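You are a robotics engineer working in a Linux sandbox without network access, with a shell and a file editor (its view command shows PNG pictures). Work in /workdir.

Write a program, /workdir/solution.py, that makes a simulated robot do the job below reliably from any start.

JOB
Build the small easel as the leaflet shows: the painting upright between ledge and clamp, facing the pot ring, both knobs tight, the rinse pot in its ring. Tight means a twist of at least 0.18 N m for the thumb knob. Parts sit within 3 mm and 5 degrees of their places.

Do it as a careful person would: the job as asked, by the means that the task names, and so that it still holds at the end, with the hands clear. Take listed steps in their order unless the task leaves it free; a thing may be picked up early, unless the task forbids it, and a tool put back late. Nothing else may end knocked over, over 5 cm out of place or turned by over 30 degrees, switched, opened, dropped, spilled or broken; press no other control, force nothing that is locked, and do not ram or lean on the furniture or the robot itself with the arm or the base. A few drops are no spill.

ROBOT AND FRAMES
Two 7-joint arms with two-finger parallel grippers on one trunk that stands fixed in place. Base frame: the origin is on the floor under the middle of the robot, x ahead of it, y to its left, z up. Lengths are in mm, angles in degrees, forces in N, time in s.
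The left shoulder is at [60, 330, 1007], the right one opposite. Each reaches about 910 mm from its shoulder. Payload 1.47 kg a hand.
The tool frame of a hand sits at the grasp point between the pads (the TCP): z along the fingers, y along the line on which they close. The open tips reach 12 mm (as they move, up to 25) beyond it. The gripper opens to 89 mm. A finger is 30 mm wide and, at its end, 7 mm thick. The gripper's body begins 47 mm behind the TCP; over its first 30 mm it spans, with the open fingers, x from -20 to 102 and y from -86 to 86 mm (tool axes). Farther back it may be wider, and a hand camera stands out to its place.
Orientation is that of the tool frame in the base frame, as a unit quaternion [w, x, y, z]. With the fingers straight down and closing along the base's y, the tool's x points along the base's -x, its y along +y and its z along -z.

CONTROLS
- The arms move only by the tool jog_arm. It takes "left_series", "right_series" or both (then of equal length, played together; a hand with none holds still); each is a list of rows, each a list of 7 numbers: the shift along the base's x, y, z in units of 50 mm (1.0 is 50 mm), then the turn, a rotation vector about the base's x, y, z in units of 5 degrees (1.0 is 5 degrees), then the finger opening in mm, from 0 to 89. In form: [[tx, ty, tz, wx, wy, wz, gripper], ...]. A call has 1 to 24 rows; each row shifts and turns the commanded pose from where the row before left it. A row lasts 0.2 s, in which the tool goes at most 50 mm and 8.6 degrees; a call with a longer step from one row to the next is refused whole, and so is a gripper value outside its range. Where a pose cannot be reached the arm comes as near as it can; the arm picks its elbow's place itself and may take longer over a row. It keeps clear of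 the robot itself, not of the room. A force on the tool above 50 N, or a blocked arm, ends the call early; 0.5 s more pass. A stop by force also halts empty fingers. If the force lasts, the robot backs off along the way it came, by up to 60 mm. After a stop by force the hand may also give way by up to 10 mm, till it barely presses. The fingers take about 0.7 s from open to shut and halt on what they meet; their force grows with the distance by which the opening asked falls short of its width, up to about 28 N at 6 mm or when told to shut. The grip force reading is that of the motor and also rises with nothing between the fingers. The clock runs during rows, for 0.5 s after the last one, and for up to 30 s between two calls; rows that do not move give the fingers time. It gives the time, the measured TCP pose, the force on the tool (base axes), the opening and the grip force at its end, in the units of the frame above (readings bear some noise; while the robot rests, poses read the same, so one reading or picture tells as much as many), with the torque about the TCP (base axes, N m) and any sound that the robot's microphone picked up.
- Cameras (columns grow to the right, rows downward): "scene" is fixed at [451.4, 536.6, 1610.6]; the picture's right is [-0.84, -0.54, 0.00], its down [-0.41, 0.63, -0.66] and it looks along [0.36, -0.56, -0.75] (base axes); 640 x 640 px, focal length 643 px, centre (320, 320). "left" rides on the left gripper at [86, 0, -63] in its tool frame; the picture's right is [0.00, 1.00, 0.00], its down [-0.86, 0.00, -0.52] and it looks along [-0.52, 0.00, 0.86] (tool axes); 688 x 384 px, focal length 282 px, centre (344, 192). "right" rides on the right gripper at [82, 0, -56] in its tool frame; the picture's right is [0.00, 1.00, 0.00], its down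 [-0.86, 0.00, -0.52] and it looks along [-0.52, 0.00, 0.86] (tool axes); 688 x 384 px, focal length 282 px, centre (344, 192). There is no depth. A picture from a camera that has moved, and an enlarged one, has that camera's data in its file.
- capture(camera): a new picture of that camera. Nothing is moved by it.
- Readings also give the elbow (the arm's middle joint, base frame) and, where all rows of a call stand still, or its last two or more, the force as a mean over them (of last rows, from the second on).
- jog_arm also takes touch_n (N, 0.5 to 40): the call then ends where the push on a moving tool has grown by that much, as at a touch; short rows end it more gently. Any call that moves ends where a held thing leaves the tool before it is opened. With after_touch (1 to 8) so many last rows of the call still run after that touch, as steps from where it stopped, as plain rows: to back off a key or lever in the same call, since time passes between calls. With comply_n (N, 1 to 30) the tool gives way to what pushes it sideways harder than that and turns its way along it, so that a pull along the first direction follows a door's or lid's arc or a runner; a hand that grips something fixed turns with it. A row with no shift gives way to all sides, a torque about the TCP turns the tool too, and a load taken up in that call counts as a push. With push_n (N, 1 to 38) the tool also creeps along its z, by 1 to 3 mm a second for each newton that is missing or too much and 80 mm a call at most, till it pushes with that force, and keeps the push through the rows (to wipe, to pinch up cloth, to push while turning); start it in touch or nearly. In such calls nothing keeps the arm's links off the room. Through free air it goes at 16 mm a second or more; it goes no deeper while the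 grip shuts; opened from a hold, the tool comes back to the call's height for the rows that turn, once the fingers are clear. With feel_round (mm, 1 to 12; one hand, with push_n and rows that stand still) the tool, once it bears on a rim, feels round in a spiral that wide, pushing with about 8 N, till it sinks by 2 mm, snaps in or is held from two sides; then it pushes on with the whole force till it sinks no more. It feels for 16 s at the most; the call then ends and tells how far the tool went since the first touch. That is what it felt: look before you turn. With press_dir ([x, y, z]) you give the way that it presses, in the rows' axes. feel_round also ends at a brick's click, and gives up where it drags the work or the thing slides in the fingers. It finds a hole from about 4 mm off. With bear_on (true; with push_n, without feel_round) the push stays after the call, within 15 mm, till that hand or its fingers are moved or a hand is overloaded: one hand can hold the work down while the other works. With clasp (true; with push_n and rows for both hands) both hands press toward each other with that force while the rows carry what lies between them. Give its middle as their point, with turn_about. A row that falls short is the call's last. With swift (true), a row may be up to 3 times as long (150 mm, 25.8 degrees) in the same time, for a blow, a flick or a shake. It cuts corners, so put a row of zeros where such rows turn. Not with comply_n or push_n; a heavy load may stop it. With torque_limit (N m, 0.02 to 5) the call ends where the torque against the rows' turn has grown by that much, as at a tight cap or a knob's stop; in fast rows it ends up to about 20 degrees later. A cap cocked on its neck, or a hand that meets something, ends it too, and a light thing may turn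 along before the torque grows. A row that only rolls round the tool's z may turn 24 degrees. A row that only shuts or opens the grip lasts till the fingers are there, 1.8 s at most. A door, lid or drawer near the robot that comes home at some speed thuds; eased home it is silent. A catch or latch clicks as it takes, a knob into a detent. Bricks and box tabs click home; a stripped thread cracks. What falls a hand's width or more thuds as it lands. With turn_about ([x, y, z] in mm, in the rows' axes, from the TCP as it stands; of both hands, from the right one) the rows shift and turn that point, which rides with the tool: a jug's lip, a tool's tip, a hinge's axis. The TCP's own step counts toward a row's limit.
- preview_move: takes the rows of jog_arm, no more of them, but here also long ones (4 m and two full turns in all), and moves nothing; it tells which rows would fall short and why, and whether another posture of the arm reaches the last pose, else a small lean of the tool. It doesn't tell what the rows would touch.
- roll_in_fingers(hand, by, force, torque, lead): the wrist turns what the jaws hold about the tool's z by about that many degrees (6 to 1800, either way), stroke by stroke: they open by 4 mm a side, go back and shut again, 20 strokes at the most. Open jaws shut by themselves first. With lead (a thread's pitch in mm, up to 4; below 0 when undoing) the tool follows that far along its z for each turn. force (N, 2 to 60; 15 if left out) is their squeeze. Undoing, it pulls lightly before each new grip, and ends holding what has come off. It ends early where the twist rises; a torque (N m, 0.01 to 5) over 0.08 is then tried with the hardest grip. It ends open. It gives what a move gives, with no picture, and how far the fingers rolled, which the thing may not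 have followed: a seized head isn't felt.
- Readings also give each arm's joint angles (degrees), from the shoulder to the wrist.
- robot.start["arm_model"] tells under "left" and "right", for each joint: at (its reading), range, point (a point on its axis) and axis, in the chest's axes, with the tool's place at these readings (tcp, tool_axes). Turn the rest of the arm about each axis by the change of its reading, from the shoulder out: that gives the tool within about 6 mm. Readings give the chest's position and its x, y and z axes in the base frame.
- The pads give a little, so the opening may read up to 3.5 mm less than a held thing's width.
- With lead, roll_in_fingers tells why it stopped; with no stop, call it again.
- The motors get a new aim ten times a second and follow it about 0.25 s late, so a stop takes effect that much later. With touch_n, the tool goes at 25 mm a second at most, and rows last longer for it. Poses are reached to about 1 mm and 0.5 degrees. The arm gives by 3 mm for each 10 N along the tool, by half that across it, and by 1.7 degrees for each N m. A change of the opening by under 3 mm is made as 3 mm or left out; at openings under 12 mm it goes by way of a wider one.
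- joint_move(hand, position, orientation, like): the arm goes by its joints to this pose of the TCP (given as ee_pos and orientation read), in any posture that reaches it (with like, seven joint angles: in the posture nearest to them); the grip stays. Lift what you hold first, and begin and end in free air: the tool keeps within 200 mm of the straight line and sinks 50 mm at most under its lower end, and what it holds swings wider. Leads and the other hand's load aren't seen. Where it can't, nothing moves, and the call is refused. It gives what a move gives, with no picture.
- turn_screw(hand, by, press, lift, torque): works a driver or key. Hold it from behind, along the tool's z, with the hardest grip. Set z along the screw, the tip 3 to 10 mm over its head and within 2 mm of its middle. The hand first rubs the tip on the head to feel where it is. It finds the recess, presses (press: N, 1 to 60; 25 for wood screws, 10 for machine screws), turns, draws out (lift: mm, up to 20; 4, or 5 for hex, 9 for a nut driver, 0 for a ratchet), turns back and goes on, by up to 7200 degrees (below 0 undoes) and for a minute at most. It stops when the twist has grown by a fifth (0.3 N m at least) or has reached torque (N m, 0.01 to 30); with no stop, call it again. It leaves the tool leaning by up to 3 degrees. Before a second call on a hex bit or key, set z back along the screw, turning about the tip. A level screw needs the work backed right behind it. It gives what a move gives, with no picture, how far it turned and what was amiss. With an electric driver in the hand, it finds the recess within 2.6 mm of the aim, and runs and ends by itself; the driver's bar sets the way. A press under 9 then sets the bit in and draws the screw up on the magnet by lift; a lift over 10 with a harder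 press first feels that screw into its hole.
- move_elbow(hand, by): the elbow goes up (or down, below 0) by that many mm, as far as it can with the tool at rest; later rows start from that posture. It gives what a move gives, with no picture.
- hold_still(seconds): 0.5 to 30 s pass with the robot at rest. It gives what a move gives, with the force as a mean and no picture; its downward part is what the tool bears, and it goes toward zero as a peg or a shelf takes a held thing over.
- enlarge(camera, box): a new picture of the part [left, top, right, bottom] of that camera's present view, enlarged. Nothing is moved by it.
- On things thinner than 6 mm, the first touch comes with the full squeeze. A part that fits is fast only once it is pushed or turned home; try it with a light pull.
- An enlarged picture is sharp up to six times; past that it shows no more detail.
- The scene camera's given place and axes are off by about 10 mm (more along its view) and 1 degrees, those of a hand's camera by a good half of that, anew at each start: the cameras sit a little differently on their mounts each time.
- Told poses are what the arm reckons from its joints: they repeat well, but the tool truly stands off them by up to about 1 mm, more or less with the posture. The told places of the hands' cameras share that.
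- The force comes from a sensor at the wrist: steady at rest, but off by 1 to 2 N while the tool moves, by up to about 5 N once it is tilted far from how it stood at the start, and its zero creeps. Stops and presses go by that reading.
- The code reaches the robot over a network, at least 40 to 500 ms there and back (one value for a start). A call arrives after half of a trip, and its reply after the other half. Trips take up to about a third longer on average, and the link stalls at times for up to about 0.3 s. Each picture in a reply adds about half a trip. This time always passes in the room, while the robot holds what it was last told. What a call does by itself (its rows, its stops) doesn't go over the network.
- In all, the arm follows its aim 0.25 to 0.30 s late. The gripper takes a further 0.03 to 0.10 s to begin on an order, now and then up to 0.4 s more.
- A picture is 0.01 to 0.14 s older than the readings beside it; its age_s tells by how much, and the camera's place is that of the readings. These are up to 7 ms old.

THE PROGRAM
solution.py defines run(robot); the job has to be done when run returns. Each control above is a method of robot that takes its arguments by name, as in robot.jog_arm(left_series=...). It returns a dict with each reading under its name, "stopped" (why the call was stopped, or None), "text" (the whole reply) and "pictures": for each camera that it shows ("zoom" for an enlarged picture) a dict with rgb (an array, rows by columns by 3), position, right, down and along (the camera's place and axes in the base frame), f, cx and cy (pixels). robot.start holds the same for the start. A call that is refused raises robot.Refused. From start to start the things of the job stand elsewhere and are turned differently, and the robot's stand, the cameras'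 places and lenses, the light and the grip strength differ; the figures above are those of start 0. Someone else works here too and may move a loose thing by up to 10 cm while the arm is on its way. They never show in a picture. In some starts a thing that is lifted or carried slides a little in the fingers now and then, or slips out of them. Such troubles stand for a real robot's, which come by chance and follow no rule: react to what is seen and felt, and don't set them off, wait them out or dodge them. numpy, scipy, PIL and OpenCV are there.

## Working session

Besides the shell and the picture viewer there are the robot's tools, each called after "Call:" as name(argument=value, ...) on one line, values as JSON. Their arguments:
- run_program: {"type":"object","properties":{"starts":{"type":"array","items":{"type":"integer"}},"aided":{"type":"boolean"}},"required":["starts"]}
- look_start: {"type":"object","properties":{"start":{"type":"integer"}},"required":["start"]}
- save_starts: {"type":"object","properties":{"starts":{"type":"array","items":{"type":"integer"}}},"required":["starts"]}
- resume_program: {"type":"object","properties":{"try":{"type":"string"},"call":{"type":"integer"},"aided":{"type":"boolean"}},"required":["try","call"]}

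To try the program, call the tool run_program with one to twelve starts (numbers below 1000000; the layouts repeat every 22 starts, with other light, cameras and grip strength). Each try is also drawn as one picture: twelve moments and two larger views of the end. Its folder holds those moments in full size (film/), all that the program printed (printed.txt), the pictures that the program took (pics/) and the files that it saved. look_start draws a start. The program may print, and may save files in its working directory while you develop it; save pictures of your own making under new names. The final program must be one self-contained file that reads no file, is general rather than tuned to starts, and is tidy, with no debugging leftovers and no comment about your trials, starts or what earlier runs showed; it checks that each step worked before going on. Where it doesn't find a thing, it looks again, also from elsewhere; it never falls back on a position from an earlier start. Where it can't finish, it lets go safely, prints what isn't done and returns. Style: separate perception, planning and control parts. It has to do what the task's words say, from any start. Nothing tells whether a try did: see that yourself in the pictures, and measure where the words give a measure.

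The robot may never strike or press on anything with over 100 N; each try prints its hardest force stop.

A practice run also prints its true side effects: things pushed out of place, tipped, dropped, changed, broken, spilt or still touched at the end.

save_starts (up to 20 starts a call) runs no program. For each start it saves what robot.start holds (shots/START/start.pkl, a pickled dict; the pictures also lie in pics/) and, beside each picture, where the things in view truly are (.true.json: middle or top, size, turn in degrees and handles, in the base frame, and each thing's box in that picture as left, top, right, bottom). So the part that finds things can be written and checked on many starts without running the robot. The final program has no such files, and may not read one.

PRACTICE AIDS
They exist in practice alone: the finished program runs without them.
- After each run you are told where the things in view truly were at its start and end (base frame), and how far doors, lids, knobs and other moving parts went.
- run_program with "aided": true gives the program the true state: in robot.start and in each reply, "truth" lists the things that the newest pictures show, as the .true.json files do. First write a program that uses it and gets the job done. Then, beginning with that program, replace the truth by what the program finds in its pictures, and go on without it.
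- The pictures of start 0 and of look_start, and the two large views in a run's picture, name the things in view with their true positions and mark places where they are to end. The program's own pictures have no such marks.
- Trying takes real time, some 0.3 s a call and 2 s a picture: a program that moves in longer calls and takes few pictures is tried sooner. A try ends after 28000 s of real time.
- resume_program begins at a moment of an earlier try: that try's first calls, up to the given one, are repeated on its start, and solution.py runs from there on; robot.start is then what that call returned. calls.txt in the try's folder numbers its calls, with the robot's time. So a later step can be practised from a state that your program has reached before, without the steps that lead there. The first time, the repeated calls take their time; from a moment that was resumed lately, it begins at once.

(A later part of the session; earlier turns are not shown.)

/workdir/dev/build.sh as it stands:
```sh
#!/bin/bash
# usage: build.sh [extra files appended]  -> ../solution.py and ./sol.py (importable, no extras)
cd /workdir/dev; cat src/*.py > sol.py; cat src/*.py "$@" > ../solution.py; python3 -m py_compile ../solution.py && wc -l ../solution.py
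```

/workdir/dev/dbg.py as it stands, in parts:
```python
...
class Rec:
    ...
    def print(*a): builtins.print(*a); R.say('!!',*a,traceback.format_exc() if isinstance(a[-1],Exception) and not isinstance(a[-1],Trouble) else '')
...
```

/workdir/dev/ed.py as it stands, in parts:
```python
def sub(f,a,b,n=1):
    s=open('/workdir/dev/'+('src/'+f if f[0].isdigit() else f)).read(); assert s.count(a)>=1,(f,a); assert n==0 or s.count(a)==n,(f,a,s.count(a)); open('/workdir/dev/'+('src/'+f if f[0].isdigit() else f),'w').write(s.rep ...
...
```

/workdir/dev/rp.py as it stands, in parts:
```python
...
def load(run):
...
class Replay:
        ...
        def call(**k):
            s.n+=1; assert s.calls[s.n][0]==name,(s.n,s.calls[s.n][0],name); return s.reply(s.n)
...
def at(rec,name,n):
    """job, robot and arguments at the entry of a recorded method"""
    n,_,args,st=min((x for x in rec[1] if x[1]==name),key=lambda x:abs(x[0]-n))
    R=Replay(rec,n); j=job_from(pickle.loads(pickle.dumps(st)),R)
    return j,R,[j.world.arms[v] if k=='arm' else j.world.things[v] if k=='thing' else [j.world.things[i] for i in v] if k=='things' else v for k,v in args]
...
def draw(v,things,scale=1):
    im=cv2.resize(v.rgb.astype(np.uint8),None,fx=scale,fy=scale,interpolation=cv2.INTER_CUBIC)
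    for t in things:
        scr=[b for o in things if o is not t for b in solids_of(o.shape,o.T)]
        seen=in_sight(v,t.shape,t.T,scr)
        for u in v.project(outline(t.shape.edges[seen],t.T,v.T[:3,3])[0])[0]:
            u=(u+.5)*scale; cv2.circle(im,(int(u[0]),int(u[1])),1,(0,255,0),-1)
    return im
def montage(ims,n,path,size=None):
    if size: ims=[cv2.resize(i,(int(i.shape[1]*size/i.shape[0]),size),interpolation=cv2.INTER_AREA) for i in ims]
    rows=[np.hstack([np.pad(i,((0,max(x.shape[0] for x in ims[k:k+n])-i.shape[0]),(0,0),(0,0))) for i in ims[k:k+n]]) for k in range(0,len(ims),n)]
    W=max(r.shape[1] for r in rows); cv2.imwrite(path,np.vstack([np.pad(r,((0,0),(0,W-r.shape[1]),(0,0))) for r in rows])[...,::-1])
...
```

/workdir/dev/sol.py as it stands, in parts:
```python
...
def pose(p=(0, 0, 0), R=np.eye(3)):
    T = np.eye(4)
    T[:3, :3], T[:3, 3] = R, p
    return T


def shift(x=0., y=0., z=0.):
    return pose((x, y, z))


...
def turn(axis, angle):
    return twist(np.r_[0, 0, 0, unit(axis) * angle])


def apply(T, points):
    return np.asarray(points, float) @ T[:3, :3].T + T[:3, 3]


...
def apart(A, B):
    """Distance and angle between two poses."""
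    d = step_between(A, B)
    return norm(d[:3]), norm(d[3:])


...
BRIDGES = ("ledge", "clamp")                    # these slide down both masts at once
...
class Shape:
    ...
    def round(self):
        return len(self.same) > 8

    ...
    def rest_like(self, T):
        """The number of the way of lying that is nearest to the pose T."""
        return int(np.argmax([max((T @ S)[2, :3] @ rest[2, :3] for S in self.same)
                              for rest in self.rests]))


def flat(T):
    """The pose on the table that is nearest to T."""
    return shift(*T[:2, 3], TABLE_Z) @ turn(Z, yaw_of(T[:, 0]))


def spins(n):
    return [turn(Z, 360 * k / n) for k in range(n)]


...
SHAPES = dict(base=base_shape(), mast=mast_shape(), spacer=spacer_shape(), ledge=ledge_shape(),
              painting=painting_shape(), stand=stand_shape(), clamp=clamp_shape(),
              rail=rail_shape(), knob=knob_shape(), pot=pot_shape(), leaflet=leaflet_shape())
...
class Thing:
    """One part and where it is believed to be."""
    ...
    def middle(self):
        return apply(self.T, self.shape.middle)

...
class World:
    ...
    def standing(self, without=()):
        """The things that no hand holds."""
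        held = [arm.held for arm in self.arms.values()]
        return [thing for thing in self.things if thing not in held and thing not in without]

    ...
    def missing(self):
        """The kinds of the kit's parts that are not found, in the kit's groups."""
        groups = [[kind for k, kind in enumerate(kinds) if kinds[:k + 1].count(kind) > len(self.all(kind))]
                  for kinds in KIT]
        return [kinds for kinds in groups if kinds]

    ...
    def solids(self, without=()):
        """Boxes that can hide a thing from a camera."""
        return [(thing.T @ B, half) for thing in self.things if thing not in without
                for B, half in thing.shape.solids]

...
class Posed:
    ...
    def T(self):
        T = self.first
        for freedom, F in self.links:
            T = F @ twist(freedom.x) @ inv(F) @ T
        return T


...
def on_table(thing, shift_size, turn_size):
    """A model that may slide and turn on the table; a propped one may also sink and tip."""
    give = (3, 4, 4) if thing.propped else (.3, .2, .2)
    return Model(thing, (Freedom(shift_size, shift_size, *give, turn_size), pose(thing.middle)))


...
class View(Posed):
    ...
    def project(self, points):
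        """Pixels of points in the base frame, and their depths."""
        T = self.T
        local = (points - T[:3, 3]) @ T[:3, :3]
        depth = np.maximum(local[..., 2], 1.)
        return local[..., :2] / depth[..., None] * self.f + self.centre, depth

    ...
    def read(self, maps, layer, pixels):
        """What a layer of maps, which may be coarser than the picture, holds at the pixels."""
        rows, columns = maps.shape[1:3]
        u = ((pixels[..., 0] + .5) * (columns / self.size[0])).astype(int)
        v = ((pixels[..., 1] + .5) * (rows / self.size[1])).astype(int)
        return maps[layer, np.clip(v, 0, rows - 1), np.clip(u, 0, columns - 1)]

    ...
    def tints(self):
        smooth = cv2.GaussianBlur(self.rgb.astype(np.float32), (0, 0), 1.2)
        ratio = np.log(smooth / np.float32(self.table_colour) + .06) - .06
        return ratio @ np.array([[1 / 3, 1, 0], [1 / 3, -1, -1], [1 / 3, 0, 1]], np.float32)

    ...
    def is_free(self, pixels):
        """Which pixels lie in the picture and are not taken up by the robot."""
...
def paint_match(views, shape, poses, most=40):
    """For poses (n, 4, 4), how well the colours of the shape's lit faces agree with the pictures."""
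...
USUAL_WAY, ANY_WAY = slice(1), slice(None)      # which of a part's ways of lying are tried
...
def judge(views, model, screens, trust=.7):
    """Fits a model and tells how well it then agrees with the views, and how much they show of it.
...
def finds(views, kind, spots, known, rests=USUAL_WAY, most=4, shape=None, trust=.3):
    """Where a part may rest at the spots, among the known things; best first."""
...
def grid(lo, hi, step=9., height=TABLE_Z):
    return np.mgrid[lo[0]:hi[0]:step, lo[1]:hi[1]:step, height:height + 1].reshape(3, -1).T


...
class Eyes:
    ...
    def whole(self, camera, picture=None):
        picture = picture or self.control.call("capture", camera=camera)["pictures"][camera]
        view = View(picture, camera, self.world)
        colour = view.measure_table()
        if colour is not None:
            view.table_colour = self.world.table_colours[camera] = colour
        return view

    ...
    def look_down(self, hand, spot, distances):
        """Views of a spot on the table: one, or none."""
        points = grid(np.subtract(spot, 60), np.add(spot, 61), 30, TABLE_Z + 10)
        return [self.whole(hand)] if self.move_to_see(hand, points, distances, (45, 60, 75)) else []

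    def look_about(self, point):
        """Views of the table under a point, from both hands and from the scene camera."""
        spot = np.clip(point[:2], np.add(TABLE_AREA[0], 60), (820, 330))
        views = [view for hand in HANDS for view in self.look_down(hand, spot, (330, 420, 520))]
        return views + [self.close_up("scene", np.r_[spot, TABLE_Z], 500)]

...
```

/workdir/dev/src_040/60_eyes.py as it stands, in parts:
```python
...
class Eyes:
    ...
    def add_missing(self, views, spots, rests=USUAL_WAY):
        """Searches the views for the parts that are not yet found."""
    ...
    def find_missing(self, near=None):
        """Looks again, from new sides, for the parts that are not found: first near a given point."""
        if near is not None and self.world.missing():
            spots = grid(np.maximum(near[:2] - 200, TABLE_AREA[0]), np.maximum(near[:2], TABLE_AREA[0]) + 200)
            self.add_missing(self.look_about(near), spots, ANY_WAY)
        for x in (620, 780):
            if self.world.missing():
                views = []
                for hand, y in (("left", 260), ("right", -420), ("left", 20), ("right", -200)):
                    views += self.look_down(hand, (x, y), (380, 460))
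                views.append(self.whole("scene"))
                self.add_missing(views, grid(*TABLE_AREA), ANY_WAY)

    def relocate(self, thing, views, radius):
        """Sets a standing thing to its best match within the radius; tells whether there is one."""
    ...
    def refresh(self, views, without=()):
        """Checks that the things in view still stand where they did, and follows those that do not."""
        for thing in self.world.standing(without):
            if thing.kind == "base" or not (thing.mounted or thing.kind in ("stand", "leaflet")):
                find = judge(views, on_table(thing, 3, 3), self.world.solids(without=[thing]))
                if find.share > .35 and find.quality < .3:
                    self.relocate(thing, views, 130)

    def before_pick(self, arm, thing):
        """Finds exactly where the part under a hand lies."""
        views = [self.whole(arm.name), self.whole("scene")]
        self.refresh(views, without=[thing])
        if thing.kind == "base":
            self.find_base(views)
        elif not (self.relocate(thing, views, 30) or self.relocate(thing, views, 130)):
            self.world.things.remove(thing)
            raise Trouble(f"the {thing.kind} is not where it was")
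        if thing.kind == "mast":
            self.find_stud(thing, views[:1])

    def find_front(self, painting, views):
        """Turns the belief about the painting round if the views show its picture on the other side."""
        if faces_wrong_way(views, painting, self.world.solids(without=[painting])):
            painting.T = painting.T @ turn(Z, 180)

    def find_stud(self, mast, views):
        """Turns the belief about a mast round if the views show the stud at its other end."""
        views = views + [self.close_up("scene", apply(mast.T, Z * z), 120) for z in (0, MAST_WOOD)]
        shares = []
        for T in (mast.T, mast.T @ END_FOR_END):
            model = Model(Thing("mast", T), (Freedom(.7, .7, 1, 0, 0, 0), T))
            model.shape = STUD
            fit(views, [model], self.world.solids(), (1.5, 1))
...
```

View /workdir/runs/040_start102/film.png

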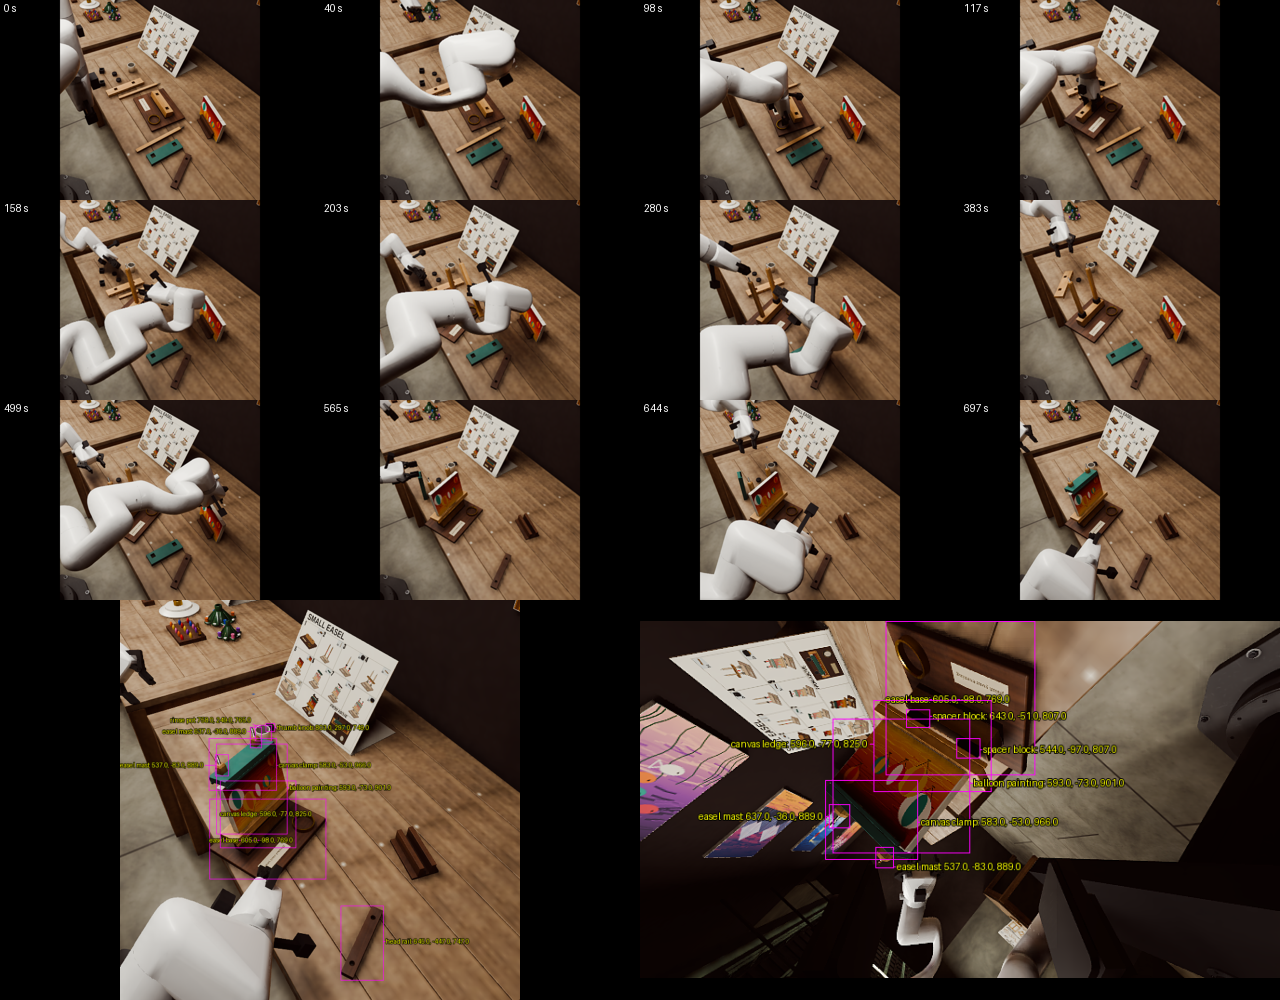

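```bash
cd /workdir/dev; export OMP_NUM_THREADS=1 OPENBLAS_NUM_THREADS=1; ./build.sh; sed -n 293,314p ../runs/040_start102/log.txt | cut -c1-150; cat > t63.py <<'E'
from rp import *
rec=load('040_start102')
def show(tag,fs): print(tag,' | '.join('rest%d w%.2f q%.2f s%.2f %s'%(f.thing.shape.rest_like(f.thing.T),*f[:3],f.thing.middle.round(1)) for f in fs[:4]),flush=True)
j,R,a=at(rec,'find_missing',213); W,e=j.world,j.eyes
def move(*a):
    while rec[0][R.n+1][0]=='joint_move': j.control.call('joint_move')
    return rec[0][R.n+1][0]=='capture' and rec[0][R.n+1][1]['camera']==a[0]
e.move_to_see=move
vs=e.look_about(a[0]); print(R.n,len(vs))
sp=grid((500,100),(700,300))
fs=finds(vs,'ledge',sp,W.things,ANY_WAY); show('near',fs)
v2=[]
for hand in ('left','right','left','right'): v2+=e.look_down(hand,(600,0),(380,))
v2.append(e.whole('scene')); print(R.n,len(v2))
f2=finds(v2,'ledge',sp,W.things,ANY_WAY); show('search',f2)
j,R,a=at(rec,'before_pick',234); W,e=j.world,j.eyes; arm,thing=a
v3=[e.whole(arm.name),e.whole('scene')]
f3=finds(v3,'ledge',grid(thing.middle-30,thing.middle+31,6),W.standing(without=[thing]),ANY_WAY,3); show('pick',f3)
pickle.dump([[f.thing.T for f in x] for x in (fs,f2,f3)],open('/tmp/T.pkl','wb'))
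montage([draw(v,[fs[0].thing]) for v in vs]+[draw(v,[f2[0].thing]) for v in v2]+[draw(v3[0],[f3[0].thing])],3,'/tmp/a.png',384)
E
time python3 t63.py
```

```text
2773 ../solution.py
== find_missing [ 602.6   83.6 1017.5] call 213 t=371
  214 joint l [ -27.   34.   25.   88.   33.   81. -150.] dq0 t=379 p [608.6, 237.4, 941.0] F [0.0, 0.2, -0.3] g 73.2  
  215 capture left
  216 joint r [-12. -25.   1. 138.  67.  55. -83.] dq0 t=381 p [512.2, -268.9, 1095.8] F [0.2, -0.2, 0.1] g 66.5  
  217 joint r [ 17. -36.  36. 141.  -6.  25.   5.] dq1 t=383 p [353.1, 41.9, 1110.5] F [0.0, -0.3, 0.3] g 66.5  
  218 capture right
  219 enlarge scene
  220 joint l [ -21.   -8.  -15.  122.   47.   82. -145.] dq0 t=400 p [475.4, 424.4, 1053.2] F [0.2, 0.3, -0.4] g 73.6  
  221 capture left
  222 joint r [ 15. -32.  32. 133. -24.  39.  27.] dq0 t=402 p [406.3, -15.1, 1135.8] F [0.1, 0.1, -0.3] g 66.0  
  223 joint r [ 30.  22.  -2.  94. -48.  82.  87.] dq0 t=404 p [609.5, -237.0, 989.8] F [0.3, 0.0, 0.3] g 66.0  
  224 capture right
  225 joint l [  9.  -8.  -0. 136.  70.  36. -70.] dq3 t=407 p [549.1, 176.7, 988.6] F [0.0, 0.3, -0.2] g 73.2  
  226 capture left
  227 joint r [ 20.   3.  29. 108. -52.  86. 102.] dq3 t=410 p [499.5, -115.6, 1078.3] F [0.2, 0.1, 0.1] g 66.0  
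  228 joint r [ 22.   1.  39. 115. -55.  84. 117.] dq7 t=411 p [440.1, -49.2, 1048.9] F [0.4, -0.4, -0.3] g 66.5  
  229 capture right
  230 capture scene
# find_missing [] cpu 66.9
#> found ledge [561.3 216.8 750.8] err [-2.7  1.8  3.8] yaw 55.2/-127.0 tilt 0.1/172 rest 0 propped False
  231 capture scene
#> truth canvas ledge [564.0, 215.0, 747.0] tilt 172;
219 3
near rest1 w0.17 q0.47 s1.31 [562.2 216.2 747.1] | rest0 w-0.06 q0.30 s1.62 [557.  209.8 760.9] | rest1 w-0.08 q0.29 s1.44 [554.6 221.8 747.3] | rest0 w-0.09 q0.25 s1.67 [554.  224.4 750.6]
230 5
search rest1 w0.08 q0.39 s1.57 [535.8 177.8 747.1] | rest0 w0.08 q0.35 s1.77 [557.9 219.2 750.7] | rest1 w0.03 q0.36 s1.62 [560.8 207.  754.8] | rest0 w-0.14 q0.27 s1.92 [568.5 224.7 757.9]
pick rest1 w-0.00 q0.34 s0.64 [561.1 206.1 755.3] | rest4 w-0.05 q0.11 s0.21 [539.3 201.5 850. ] | rest5 w-0.05 q0.05 s0.18 [528.4 235.6 850. ] | rest5 w-0.07 q0.08 s0.27 [530.9 203.6 850. ]
real	0m21.683s
user	0m21.200s
sys	0m0.479s
```

```bash
cd /workdir/dev; cat src/30_perception.py
```

```text
# ======================================================================================
# Perception: part models are matched to the edges and colours in the pictures
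# ======================================================================================
class Freedom:
    """An unknown small shift and turn, with the size that each of its six parts may have."""

    def __init__(self, *sizes):
        self.sizes, self.x = np.maximum(sizes, 1e-3), np.zeros(6)


class Posed:
    """A pose that rides on freedoms; each acts in the axes of the frame given with it."""

    def __init__(self, T, *links):
        self.first, self.links = T, list(links)

    @property
    def T(self):
        T = self.first
        for freedom, F in self.links:
            T = F @ twist(freedom.x) @ inv(F) @ T
        return T


class Model(Posed):
    """A thing whose pose is being fitted."""

    def __init__(self, thing, *links):
        super().__init__(thing.T, *links)
        self.thing, self.shape = thing, thing.shape


def on_table(thing, shift_size, turn_size):
    """A model that may slide and turn on the table; a propped one may also sink and tip."""
    give = (3, 4, 4) if thing.propped else (.3, .2, .2)
    return Model(thing, (Freedom(shift_size, shift_size, *give, turn_size), pose(thing.middle)))


def camera_pose(picture):
    u, _, vt = np.linalg.svd(np.array([picture["right"], picture["down"], picture["along"]]).T)
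    return pose(picture["position"], u @ vt)


class View(Posed):
    """A picture, its camera's pose, and what of the robot was in the way."""

    def __init__(self, picture, camera, world):
        super().__init__(None)
        self.camera, self.told = camera, camera_pose(picture)
        self.arm = world.arms.get(camera)
        self.readings = self.arm.told[0] if self.arm else None
        self.settle(world)
        self.rgb = np.asarray(picture["rgb"])
        self.size = np.array(self.rgb.shape[1::-1])
        self.f, self.centre = picture["f"], np.array([picture["cx"], picture["cy"]]) - .5
        self.image = cv2.GaussianBlur(np.sqrt(self.rgb.astype(np.float32) + 8), (0, 0), .8)
        self.boxes, self.balls = world.robot_screens(camera)
        self.table_colour = world.table_colours.get(camera)
        self.depth = max(self.told[2, 3] - TABLE_Z, 200)    # of what is looked at
        self.maps = {}

    def settle(self, world):
        """Sets the view where the present calibration puts its camera."""
        drift = self.arm.drift(self.readings) if self.arm else np.eye(4)
        self.first, self.links = drift @ self.told @ world.lens_errors[self.camera], []

    def project(self, points):
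        """Pixels of points in the base frame, and their depths."""
        T = self.T
        local = (points - T[:3, 3]) @ T[:3, :3]
        depth = np.maximum(local[..., 2], 1.)
        return local[..., :2] / depth[..., None] * self.f + self.centre, depth

    def shows(self, points, border=3):
        pixels, depth = self.project(points)
        return (depth > 20) & ((pixels > border) & (pixels < self.size - 1 - border)).all(-1)

    def read(self, maps, layer, pixels):
        """What a layer of maps, which may be coarser than the picture, holds at the pixels."""
        rows, columns = maps.shape[1:3]
        u = ((pixels[..., 0] + .5) * (columns / self.size[0])).astype(int)
        v = ((pixels[..., 1] + .5) * (rows / self.size[1])).astype(int)
        return maps[layer, np.clip(v, 0, rows - 1), np.clip(u, 0, columns - 1)]

    def measure_table(self):
        """The table's colour in this picture, or None if it shows too little of it."""
        points = np.mgrid[500:900:8, -550:450:8, TABLE_Z:TABLE_Z + 1].reshape(3, -1).T
        points = points[self.shows(points)]
        points = points[~hidden(points, self.T[:3, 3], self.boxes, self.balls)]
        if len(points) < 900:
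            return None
        colours = self.read(self.rgb[None], 0, self.project(points)[0])
        level = colours.sum(1)
        return np.median(colours[level > np.percentile(level, 25)], 0)

    def tints(self):
        smooth = cv2.GaussianBlur(self.rgb.astype(np.float32), (0, 0), 1.2)
        ratio = np.log(smooth / np.float32(self.table_colour) + .06) - .06
        return ratio @ np.array([[1 / 3, 1, 0], [1 / 3, -1, -1], [1 / 3, 0, 1]], np.float32)

    def paint_maps(self):
        """For each paint, how well (0 to 255) each pixel goes with it."""
        if "paint" not in self.maps:
            tints = self.tints()
            misfit = np.array([(((tints - mean) / spread) ** 2).sum(-1)
                               for mean, spread in PAINTS.values()], np.float32)
            likely = (1 + misfit / 6) ** -3
            likely /= likely[:-2].max(0) + .01      # linen and brass rule no other paint out
            self.maps["paint"] = (255 * np.minimum(likely, 1)).round().astype(np.uint8)
        return self.maps["paint"]

    def edge_maps(self, slack):
        """For eight directions, how strong (0 to 255) an edge lies within `slack` of each pixel."""
        if "edges" not in self.maps:
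            gx, gy = (cv2.Sobel(self.image, cv2.CV_32F, k, 1 - k, scale=1 / 8) for k in (1, 0))
            xx, xy, yy = (gx * gx).sum(-1), (gx * gy).sum(-1), (gy * gy).sum(-1)
            strength = np.clip((np.sqrt(xx + yy) - .06) / .25, 0, 1)
            across = np.arctan2(2 * xy, xx - yy)
            self.maps["edges"] = [(255 * strength * np.maximum(0, -np.cos(across - k * np.pi / 4)) ** 2)
                                  .astype(np.uint8) for k in range(8)]
        slack = min((1, 2, 3, 5, 8, 13), key=lambda size: abs(size - slack))
        if slack not in self.maps:
            disc = cv2.getStructuringElement(cv2.MORPH_ELLIPSE, (slack // 2 * 2 + 1,) * 2)
            soft = [cv2.GaussianBlur(cv2.dilate(m, disc), (0, 0), slack / 2) for m in self.maps["edges"]]
            self.maps[slack] = np.array([cv2.resize(m, tuple(self.size // (1 + (slack > 2)))) for m in soft])
        return self.maps[slack]

    def is_free(self, pixels):
        """Which pixels lie in the picture and are not taken up by the robot."""
        if "free" not in self.maps:
            v, u = np.mgrid[2:self.size[1]:4, 2:self.size[0]:4]
            rays = np.c_[(np.c_[u.ravel(), v.ravel()] - self.centre) / self.f, np.ones(u.size)]
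            T = self.T
            far = T[:3, 3] + unit(rays) @ T[:3, :3].T * self.depth
            free = ~hidden(far, T[:3, 3], self.boxes, self.balls).reshape(u.shape)
            free = cv2.erode(free.astype(np.uint8), np.ones((3, 3), np.uint8))
            free = cv2.resize(free, tuple(self.size), interpolation=cv2.INTER_NEAREST) > 0
            self.maps["free"] = np.pad(free[2:-2, 2:-2], 2)[None]
        return self.read(self.maps["free"], 0, pixels)


def outline(edges, T, eye):
    """Edge samples for poses (..., 4, 4): their points and tangents, and which face the eye."""
    R = np.swapaxes(T[..., :3, :3], -1, -2)
    to_eye = unit(((eye - T[..., None, :3, 3]) @ T[..., :3, :3]) - edges[:, :3])
    facing = np.maximum((edges[:, 6:9] * to_eye).sum(-1), (edges[:, 9:12] * to_eye).sum(-1)) > .12
    points = edges[:, :3] + edges[:, 12:] * unit(to_eye[..., (1, 0, 2)] * [-1, 1, 0])
    return points @ R + T[..., None, :3, 3], edges[:, 3:6] @ R, facing | (edges[:, 12] != 0)


def solids_of(shape, T):
    return [(T @ B, half) for B, half in shape.solids]


def in_sight(view, shape, T, screens):
    """Which edge samples of a shape at the pose T the view shows."""
    eye = view.T[:3, 3]
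    points, _, seen = outline(shape.edges, T, eye)
    seen &= view.shows(points)
    seen[seen] = ~hidden(points[seen], eye, view.boxes + screens + solids_of(shape, T), view.balls)
    return seen


def find_edges(view, points, tangents, reach):
    """Looks across each sample for an edge within `reach` mm.

    Gives the direction looked in, how many pixels off the edge lies, and how clear it is.
    """
    pixels, depth = view.project(points)
    along = unit(view.project(points + tangents)[0] - pixels)
    across = along[:, ::-1] * [-1, 1]
    span = np.clip(reach * view.f / depth, 2, 40)[:, None]
    steps = np.arange(-int(span.max()) - 2, int(span.max()) + 2.1, .5)
    profile = 0
    for k in (-2, 0, 2):
        at = pixels[:, None] + across[:, None] * steps[:, None] + k * along[:, None]
        profile += cv2.remap(view.image, at.astype(np.float32), None, cv2.INTER_LINEAR,
                             borderMode=cv2.BORDER_REPLICATE) / 3
    slope, steps = norm(profile[:, 2:] - profile[:, :-2], axis=2), steps[1:-1]
    inner = slope[:, 1:-1]
    peaks = (inner >= slope[:, :-2]) & (inner > slope[:, 2:]) & (np.abs(steps[1:-1]) <= span)
    merit = peaks * np.minimum(inner, 1.2) * np.exp(-.85 * (steps[1:-1] / span) ** 2)
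    k, row = merit.argmax(1) + 1, np.arange(len(points))
    a, b, c = slope[row, k - 1], slope[row, k], slope[row, k + 1]
    off = steps[k] + np.clip(.25 * (a - c) / np.minimum(a - 2 * b + c, -1e-6), -.5, .5)
    return across, off, np.clip((b - .12) / .3, 0, 1) * (merit.max(1) > 0)


def fit(views, models, screens=(), reaches=(4, 2.5, 1.5, 1, .8)):
    """Adjusts the freedoms of views and models till the models' edges lie on the pictures' edges.

    Each model gets `seen`, the number of its samples in sight, and `support`, the share of them
    that have an edge; each freedom gets `doubt`, what is left of its sizes.
    """
    freedoms = list({id(f): f for item in [*views, *models] for f, _ in item.links}.values())
    column = {id(f): slice(6 * k, 6 * k + 6) for k, f in enumerate(freedoms)}
    stiffness = np.concatenate([f.sizes for f in freedoms]) ** -2.
    for reach in reaches:
        poses, rows = [model.T for model in models], []
        for model, T in zip(models, poses):
            others = list(screens) + [b for m, P in zip(models, poses) if m is not model
                                      for b in solids_of(m.shape, P)]
            model.seen = model.support = 0
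            for view in views:
                seen, C = in_sight(view, model.shape, T, others), view.T
                if not seen.any():
                    continue
                points, tangents, _ = outline(model.shape.edges[seen], T, C[:3, 3])
                across, off, clear = find_edges(view, points, tangents, reach)
                pixels, depth = view.project(points)
                pull = np.c_[across, -(across * (pixels - view.centre)).sum(1) / view.f] @ C[:3, :3].T
                scale = depth / view.f      # mm to a pixel
                J = np.zeros((len(points), len(stiffness)))
                for sign, links in ((1, model.links), (-1, view.links)):
                    for freedom, F in links:
                        lever = np.radians(np.cross(points - F[:3, 3], pull))
                        J[:, column[id(freedom)]] += sign * np.c_[pull @ F[:3, :3], lever @ F[:3, :3]]
                noise = np.hypot(.25, .4 * scale)
                rows.append(np.c_[J, off * scale, clear, noise])
                model.seen += len(points)
                model.support += (clear * (np.abs(off * scale) < 2.2 * noise)).sum()
            model.support /= max(model.seen, 1)
        if not rows:
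            rows = [np.ones((1, len(stiffness) + 3)) * np.r_[0 * stiffness, 0, 0, 1]]
        rows = np.concatenate(rows)
        J, (off, clear, noise) = rows[:, :-3], rows[:, -3:].T
        x, step = np.concatenate([f.x for f in freedoms]), np.zeros(len(stiffness))
        for _ in range(6):
            width = np.maximum(noise, reach / 4)
            weight = clear / (1 + ((off - J @ step) / width) ** 2) / (6 * noise ** 2)
            information = J.T @ (J * weight[:, None]) + np.diag(stiffness)
            step = np.linalg.solve(information, J.T @ (weight * off) - stiffness * x)
        doubt = np.sqrt(np.diag(np.linalg.inv(information)))
        for freedom in freedoms:
            freedom.x = freedom.x + step[column[id(freedom)]]
            freedom.doubt = doubt[column[id(freedom)]]
```

View /tmp/a.png

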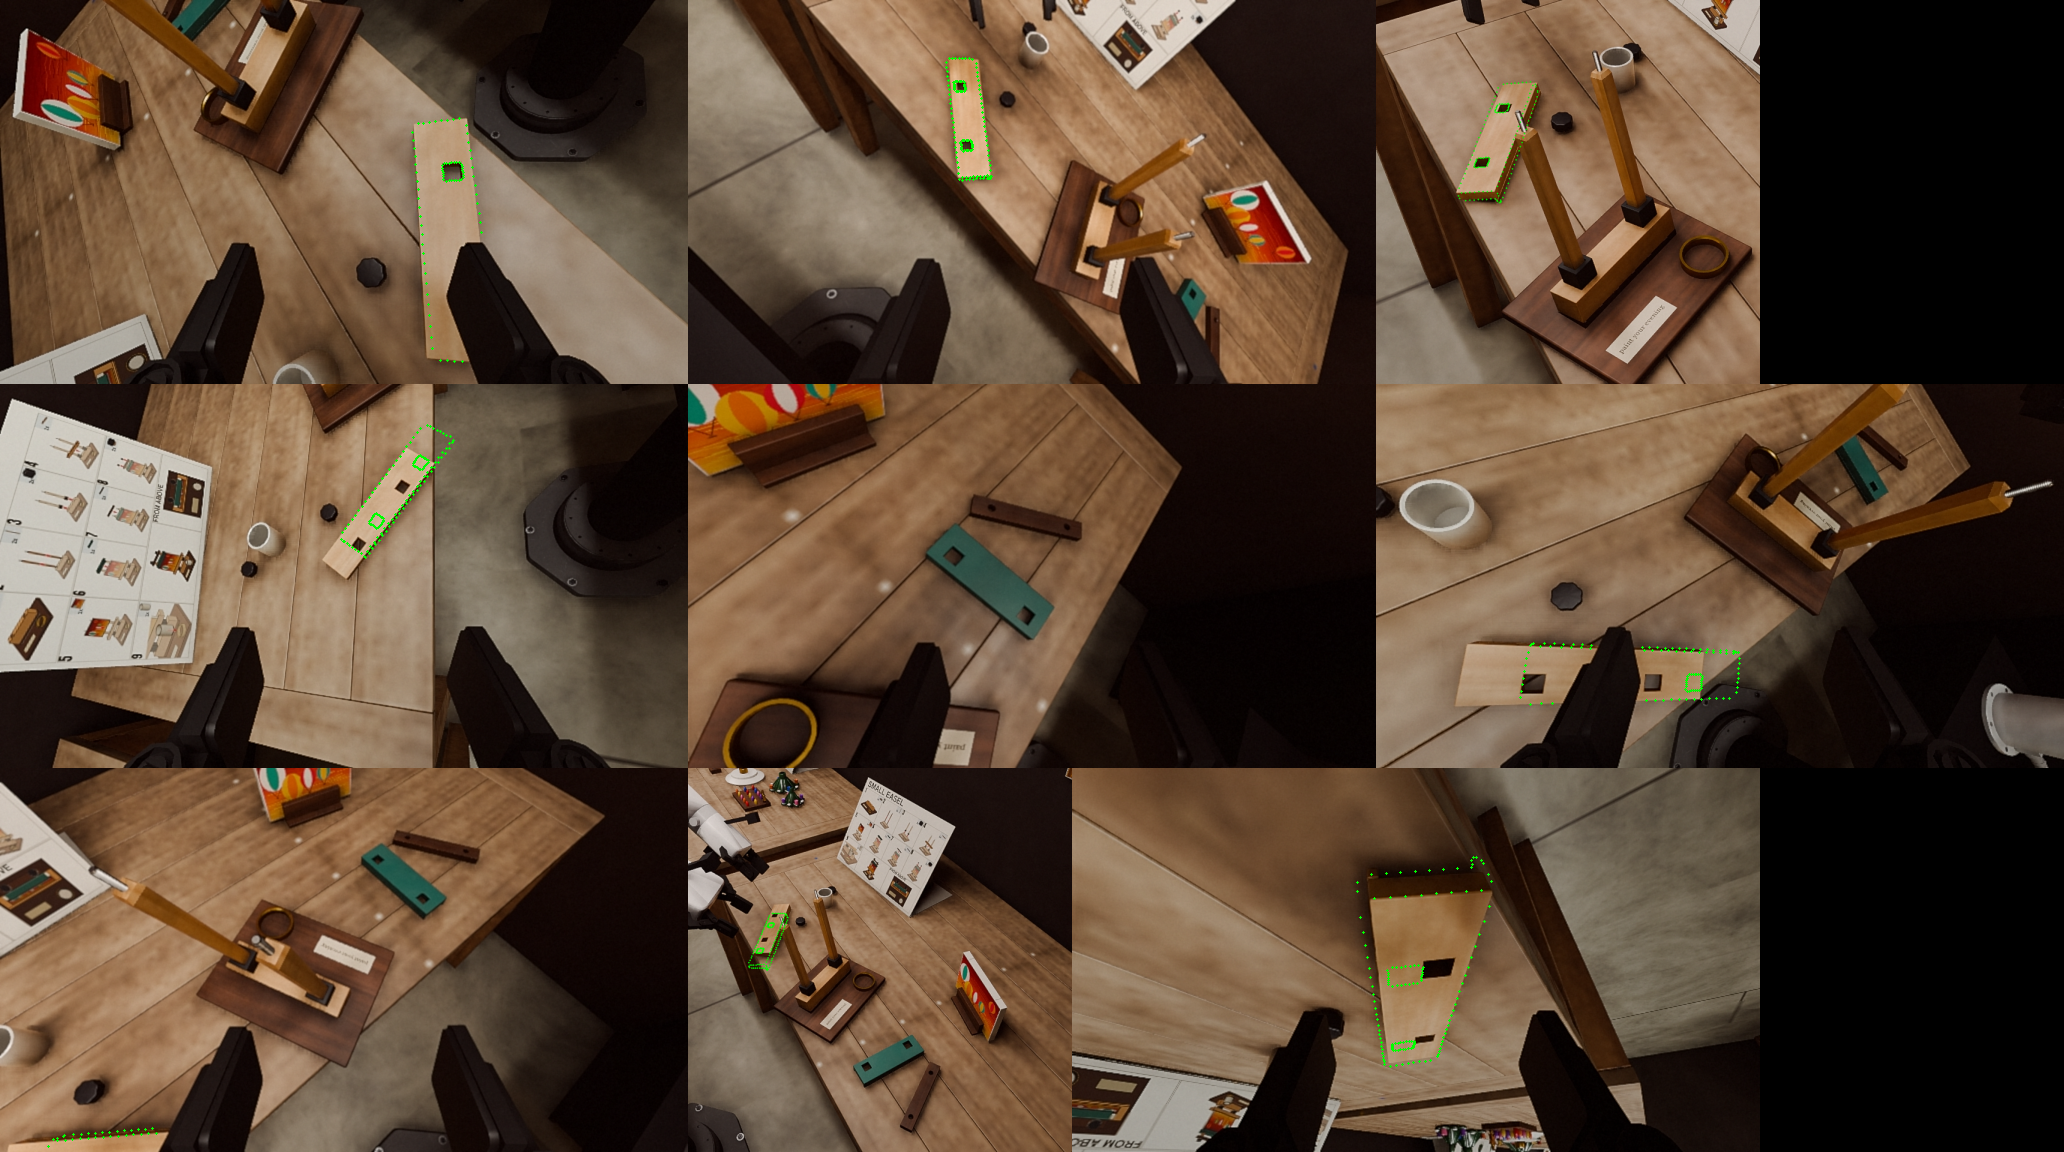

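```bash
cd /workdir/dev; export OMP_NUM_THREADS=1 OPENBLAS_NUM_THREADS=1; cat > t64.py <<'E'
from rp import *
rec=load('040_start102')
j,R,a=at(rec,'find_missing',213); W,e=j.world,j.eyes
def move(*a):
    while rec[0][R.n+1][0]=='joint_move': j.control.call('joint_move')
    return rec[0][R.n+1][0]=='capture' and rec[0][R.n+1][1]['camera']==a[0]
e.move_to_see=move
vs=e.look_about(a[0]); v2=[]
for hand in ('left','right','left','right'): v2+=e.look_down(hand,(600,0),(380,))
v2.append(e.whole('scene'))
print([(t.kind,t.middle.round().tolist()) for t in W.things if not t.mounted])
j3,R3,a3=at(rec,'before_pick',234); v3=[j3.eyes.whole(a3[0].name),j3.eyes.whole('scene')]
S=SHAPES['ledge']; ims=[]
for tag,views in (('near',vs),('wide',v2),('pick',v3)):
    for k,yaw in ((1,-127),(1,53),(0,53),(0,-127)):
        T=shift(564,215,740)@turn(Z,yaw)@S.rests[k]; m=on_table(Thing('ledge',T),4,4); f=judge(views,m,W.solids(),.3)
        print(tag,k,yaw,'sup %.2f seen %d paint %.2f q %.2f w %.2f'%(m.support,m.seen,paint_match(views,S,m.T[None])[0],f.quality,f.weight),f.thing.middle.round(1),[round(paint_match([v],S,m.T[None])[0],2) for v in views])
        if tag=='near' and (k,yaw)==(1,-127):
            for v in views:
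                p=apply(m.T,S.skin[S.skin[:,5]<-.9,:3]); u=v.project(p)[0]; ok=v.is_free(u); print('   tint',np.median(v.read(v.tints()[None],0,u[ok]),0).round(2),v.table_colour)
        if (k,yaw)==(1,-127) and tag!='wide': ims+=[draw(v,[f.thing],2) for v in views[:1]]
montage(ims,1,'/tmp/a.png')
E
time python3 t64.py
```

```text
[('leaflet', [1029.0, 276.0, 872.0]), ('clamp', [630.0, -342.0, 749.0]), ('painting', [888.0, -336.0, 813.0]), ('stand', [888.0, -337.0, 760.0]), ('rail', [645.0, -448.0, 746.0]), ('pot', [758.0, 250.0, 765.0]), ('knob', [648.0, 203.0, 749.0]), ('knob', [649.0, 269.0, 749.0])]
near 1 -127 sup 0.97 seen 371 paint 0.52 q 0.70 w 0.52 [563.5 215.1 747.2] [np.float64(0.34), np.float64(0.69), np.float64(0.45)]
   tint [ 0.4 -0.1  0.2] [140.  105.5  73. ]
   tint [ 0.3 -0.1  0.1] [168. 125.  88.]
   tint [ 0.4 -0.1  0.1] [140. 102.  72.]
near 1 53 sup 0.36 seen 405 paint 0.52 q 0.26 w -0.06 [564.3 214.9 747.2] [np.float64(0.35), np.float64(0.71), np.float64(0.44)]
near 0 53 sup 0.61 seen 481 paint 0.52 q 0.45 w 0.25 [562.8 216.6 750.8] [np.float64(0.36), np.float64(0.7), np.float64(0.44)]
near 0 -127 sup 0.34 seen 473 paint 0.52 q 0.25 w -0.08 [564.4 215.6 750.4] [np.float64(0.36), np.float64(0.71), np.float64(0.43)]
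wide 1 -127 sup 0.94 seen 473 paint 0.70 q 0.83 w 0.88 [563.4 214.8 747.1] [np.float64(0.82), np.float64(0.3), np.float64(0.63), np.float64(0.3), np.float64(0.58)]
wide 1 53 sup 0.44 seen 428 paint 0.70 q 0.39 w 0.13 [563.3 213.8 747.4] [np.float64(0.81), np.float64(0.3), np.float64(0.6), np.float64(0.64), np.float64(0.58)]
wide 0 53 sup 0.59 seen 525 paint 0.69 q 0.52 w 0.40 [562.4 215.4 750.9] [np.float64(0.82), np.float64(0.3), np.float64(0.61), np.float64(0.3), np.float64(0.56)]
wide 0 -127 sup 0.43 seen 503 paint 0.68 q 0.37 w 0.12 [563.7 213.6 750.6] [np.float64(0.81), np.float64(0.3), np.float64(0.6), np.float64(0.3), np.float64(0.54)]
pick 1 -127 sup 0.99 seen 177 paint 0.48 q 0.67 w 0.23 [563.7 214.4 747.5] [np.float64(0.41), np.float64(0.65)]
pick 1 53 sup 0.41 seen 179 paint 0.59 q 0.32 w 0.01 [563.  215.7 747.1] [np.float64(0.49), np.float64(0.85)]
pick 0 53 sup 0.62 seen 213 paint 0.49 q 0.42 w 0.09 [564.3 217.9 750.6] [np.float64(0.39), np.float64(0.72)]
pick 0 -127 sup 0.29 seen 210 paint 0.47 q 0.20 w -0.08 [564.5 215.8 750.4] [np.float64(0.39), np.float64(0.65)]
real	0m2.635s
user	0m2.387s
sys	0m0.235s
```

```bash
cd /workdir/dev; export OMP_NUM_THREADS=1 OPENBLAS_NUM_THREADS=1; PYTHONPATH=. python3 - <<'E'
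from ed import *
f='60_eyes.py'
sub(f,'''            self.add_missing(self.look_about(near), spots, ANY_WAY)
''','''            views = self.look_about(near)
            self.add_missing(views, spots, ANY_WAY)
            for thing in self.refresh(views) if self.world.missing() else []:
                if thing.kind not in ("base", "painting"):      # what fell may have knocked it away
                    self.world.things.remove(thing)
''')
sub(f,'''        """Checks that the things in view still stand where they did, and follows those that do not."""
        for thing''','''        """Follows the things in view that no longer stand where they did; gives those that are lost."""
        lost = []
        for thing''')
sub(f,'''                if find.share > .35 and find.quality < .3:
                    self.relocate(thing, views, 130)
''','''                if find.share > .35 and find.quality < .3 and not self.relocate(thing, views, 130):
                    lost.append(thing)
        return lost
''')
sub(f,'''            self.find_stud(thing, views[:1])

''','''            self.find_stud(thing, views[:1])
        if thing.kind in BRIDGES:
            self.find_top(thing, views)

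    def find_top(self, bridge, views):
        """Turns the belief about a ledge or clamp over, or end for end, if the views show it so."""
        here, screens = flat(pose(bridge.middle, bridge.T[:3, :3])), self.world.solids(without=[bridge])
        poses = [bridge.T] + [here @ S @ rest for S in spins(2) for rest in bridge.shape.rests[:2]]
        believed, *others = [judge(views, on_table(Thing(bridge.kind, T), 4, 4), screens) for T in poses]
        best = max(others, key=lambda find: find.quality)
        if best.quality > believed.quality + .12:
            bridge.T = best.thing.T

''')
E
./build.sh; cat > t65.py <<'E'
# find_top on all recorded picks of a ledge or clamp; and the search after the fall in 040_start102
from rp import *
import os
if sys.argv[1]=='fall':
    rec=load('040_start102'); j,R,a=at(rec,'find_missing',213); W,e=j.world,j.eyes
    def move(*a):
        while rec[0][R.n+1][0]=='joint_move': j.control.call('joint_move')
        return rec[0][R.n+1][0]=='capture' and rec[0][R.n+1][1]['camera']==a[0]
    e.move_to_see=move
    try: e.find_missing(a[0])
    except AssertionError as x: print('replay ends',x)
    print(R.n,W.missing(),[(t.kind,t.middle.round().tolist(),t.shape.rest_like(t.T)) for t in W.things if not t.mounted]); sys.exit()
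for run in sys.argv[1:]:
    rec=load(run)
    for n,name,args,st in rec[1]:
        if name!='before_pick' or st['things'][args[1][1]][0] not in BRIDGES: continue
        j,R,(arm,th)=at(rec,name,n); e,W=j.eyes,j.world
        vs=[e.whole(arm.name),e.whole('scene')]; ok=e.relocate(th,vs,30) or e.relocate(th,vs,130); T0=th.T
        here,sc=flat(pose(th.middle,th.T[:3,:3])),W.solids(without=[th])
        q=[judge(vs,on_table(Thing(th.kind,T),4,4),sc).quality for T in [th.T]+[here@S@r for S in spins(2) for r in th.shape.rests[:2]]]
        e.find_top(th,vs); print(run,n,th.kind,ok,'rest',th.shape.rest_like(T0),'->',th.shape.rest_like(th.T),'moved %.0f/%.0f'%apart(T0,th.T),np.round(q,2),flush=True)
E
(python3 t65.py fall > /tmp/fall.txt 2>&1 &); time python3 t65.py 040_start102 040_start97 039_start102 039_start96 039_start98 039_start100 038_start101 038_start103 038_start105 038_start95 038_start97 2>&1 | tail -70; cat /tmp/fall.txt; ls ../runs/037_start103
```

```text
2790 ../solution.py
040_start102 184 ledge True rest 0 -> 0 moved 0/0 [0.8 0.8 0.6 0.6 0.8]
040_start102 199 ledge True rest 4 -> 4 moved 0/0 [0.7 0.1 0.2 0.1 0.1]
040_start102 235 ledge True rest 0 -> 1 moved 17/180 [0.6 0.6 0.3 0.3 0.9]
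040_start102 286 clamp True rest 0 -> 0 moved 0/0 [0.9 0.9 0.4 0.6 0.5]
040_start102 320 clamp True rest 4 -> 4 moved 0/0 [0.9 0.2 0.2 0.2 0.1]
040_start97 152 ledge True rest 0 -> 0 moved 0/0 [0.9 0.8 0.5 0.5 0.8]
040_start97 191 ledge True rest 4 -> 4 moved 0/0 [0.8 0.1 0.1 0.2 0.2]
040_start97 270 clamp True rest 0 -> 0 moved 0/0 [0.9 0.9 0.4 0.6 0.5]
040_start97 278 clamp True rest 0 -> 0 moved 0/0 [0.8 0.8 0.4 0.6 0.5]
040_start97 283 clamp True rest 0 -> 0 moved 0/0 [0.9 0.8 0.4 0.6 0.5]
039_start102 164 ledge True rest 0 -> 0 moved 0/0 [0.9 0.9 0.6 0.5 0.8]
039_start102 180 ledge True rest 4 -> 4 moved 0/0 [0.7 0.  0.  0.  0. ]
039_start102 211 ledge True rest 0 -> 1 moved 16/180 [0.6 0.6 0.4 0.4 0.9]
039_start102 226 ledge True rest 0 -> 1 moved 17/180 [0.5 0.5 0.4 0.4 0.8]
039_start102 241 ledge True rest 0 -> 1 moved 17/180 [0.6 0.6 0.4 0.4 0.9]
039_start102 303 clamp True rest 0 -> 0 moved 0/0 [0.9 0.9 0.4 0.6 0.5]
039_start102 339 clamp True rest 4 -> 4 moved 0/0 [0.9 0.1 0.1 0.1 0.1]
039_start96 151 ledge True rest 0 -> 0 moved 0/0 [0.9 0.9 0.5 0.5 0.7]
039_start96 194 ledge True rest 4 -> 4 moved 0/0 [0.7 0.1 0.1 0.1 0.1]
039_start96 240 clamp True rest 0 -> 0 moved 0/0 [1.  1.  0.4 0.7 0.5]
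039_start96 258 clamp True rest 4 -> 4 moved 0/0 [0.7 0.1 0.2 0.2 0.2]
039_start96 291 clamp True rest 1 -> 1 moved 0/0 [0.9 0.5 0.9 0.6 0.7]
039_start96 301 clamp True rest 1 -> 1 moved 0/0 [0.9 0.6 0.9 0.7 0.7]
039_start96 305 clamp True rest 1 -> 1 moved 0/0 [0.9 0.6 0.9 0.6 0.7]
039_start96 321 clamp True rest 4 -> 4 moved 0/0 [0.8 0.1 0.1 0.1 0.1]
039_start98 151 ledge True rest 0 -> 0 moved 0/0 [0.9 0.9 0.6 0.6 0.8]
039_start98 175 ledge True rest 0 -> 0 moved 0/0 [0.9 0.9 0.5 0.6 0.7]
039_start98 221 clamp True rest 0 -> 0 moved 0/0 [0.9 0.9 0.4 0.6 0.5]
039_start98 243 clamp True rest 4 -> 4 moved 0/0 [0.9 0.2 0.2 0.1 0.1]
039_start98 272 clamp True rest 1 -> 1 moved 0/0 [0.9 0.5 0.9 0.7 0.7]
039_start98 290 clamp True rest 4 -> 4 moved 0/0 [0.7 0.2 0.1 0.2 0.2]
039_start100 162 ledge True rest 0 -> 0 moved 0/0 [0.8 0.8 0.6 0.5 0.7]
039_start100 194 ledge True rest 4 -> 4 moved 0/0 [0.8 0.2 0.1 0.2 0.2]
039_start100 258 clamp True rest 0 -> 0 moved 0/0 [0.9 0.9 0.4 0.6 0.5]
039_start100 276 clamp True rest 4 -> 4 moved 0/0 [0.9 0.1 0.1 0.1 0.1]
039_start100 307 clamp True rest 3 -> 3 moved 0/0 [0.8 0.3 0.2 0.3 0.3]
039_start100 324 clamp True rest 5 -> 5 moved 0/0 [0.7 0.2 0.2 0.2 0.2]
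038_start101 230 ledge True rest 0 -> 0 moved 0/0 [0.9 0.9 0.5 0.5 0.7]
038_start101 277 clamp True rest 0 -> 0 moved 0/0 [0.9 0.9 0.3 0.6 0.4]
038_start101 303 clamp True rest 0 -> 0 moved 0/0 [0.9 0.9 0.3 0.5 0.4]
038_start103 253 ledge True rest 0 -> 0 moved 0/0 [0.9 0.9 0.4 0.5 0.5]
038_start103 303 clamp True rest 0 -> 0 moved 0/0 [0.9 0.9 0.4 0.6 0.5]
038_start103 345 clamp True rest 0 -> 0 moved 0/0 [0.9 0.3 0.1 0.3 0.2]
038_start105 208 ledge True rest 0 -> 0 moved 0/0 [0.9 0.9 0.5 0.5 0.8]
038_start105 257 clamp True rest 0 -> 0 moved 0/0 [0.9 0.9 0.4 0.6 0.5]
038_start95 268 ledge True rest 0 -> 0 moved 0/0 [0.9 0.9 0.6 0.6 0.7]
038_start95 316 clamp True rest 0 -> 0 moved 0/0 [0.9 0.9 0.4 0.6 0.5]
038_start97 182 ledge True rest 0 -> 0 moved 0/0 [0.9 0.9 0.6 0.6 0.7]
038_start97 231 clamp True rest 0 -> 0 moved 0/0 [0.9 0.9 0.3 0.5 0.4]
038_start97 296 clamp True rest 0 -> 0 moved 0/0 [0.9 0.4 0.2 0.3 0.2]
230 [] [('leaflet', [1029.0, 276.0, 872.0], 0), ('clamp', [630.0, -342.0, 749.0], 0), ('painting', [888.0, -336.0, 813.0], 0), ('stand', [888.0, -337.0, 760.0], 0), ('rail', [645.0, -448.0, 746.0], 0), ('pot', [758.0, 250.0, 765.0], 0), ('knob', [648.0, 203.0, 749.0], 0), ('ledge', [563.0, 215.0, 747.0], 1), ('knob', [801.0, 296.0, 749.0], 0)]
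calls.txt
film
film.png
pics
printed.txt
solution.py
real	1m21.355s
user	1m18.747s
sys	0m2.026s
```

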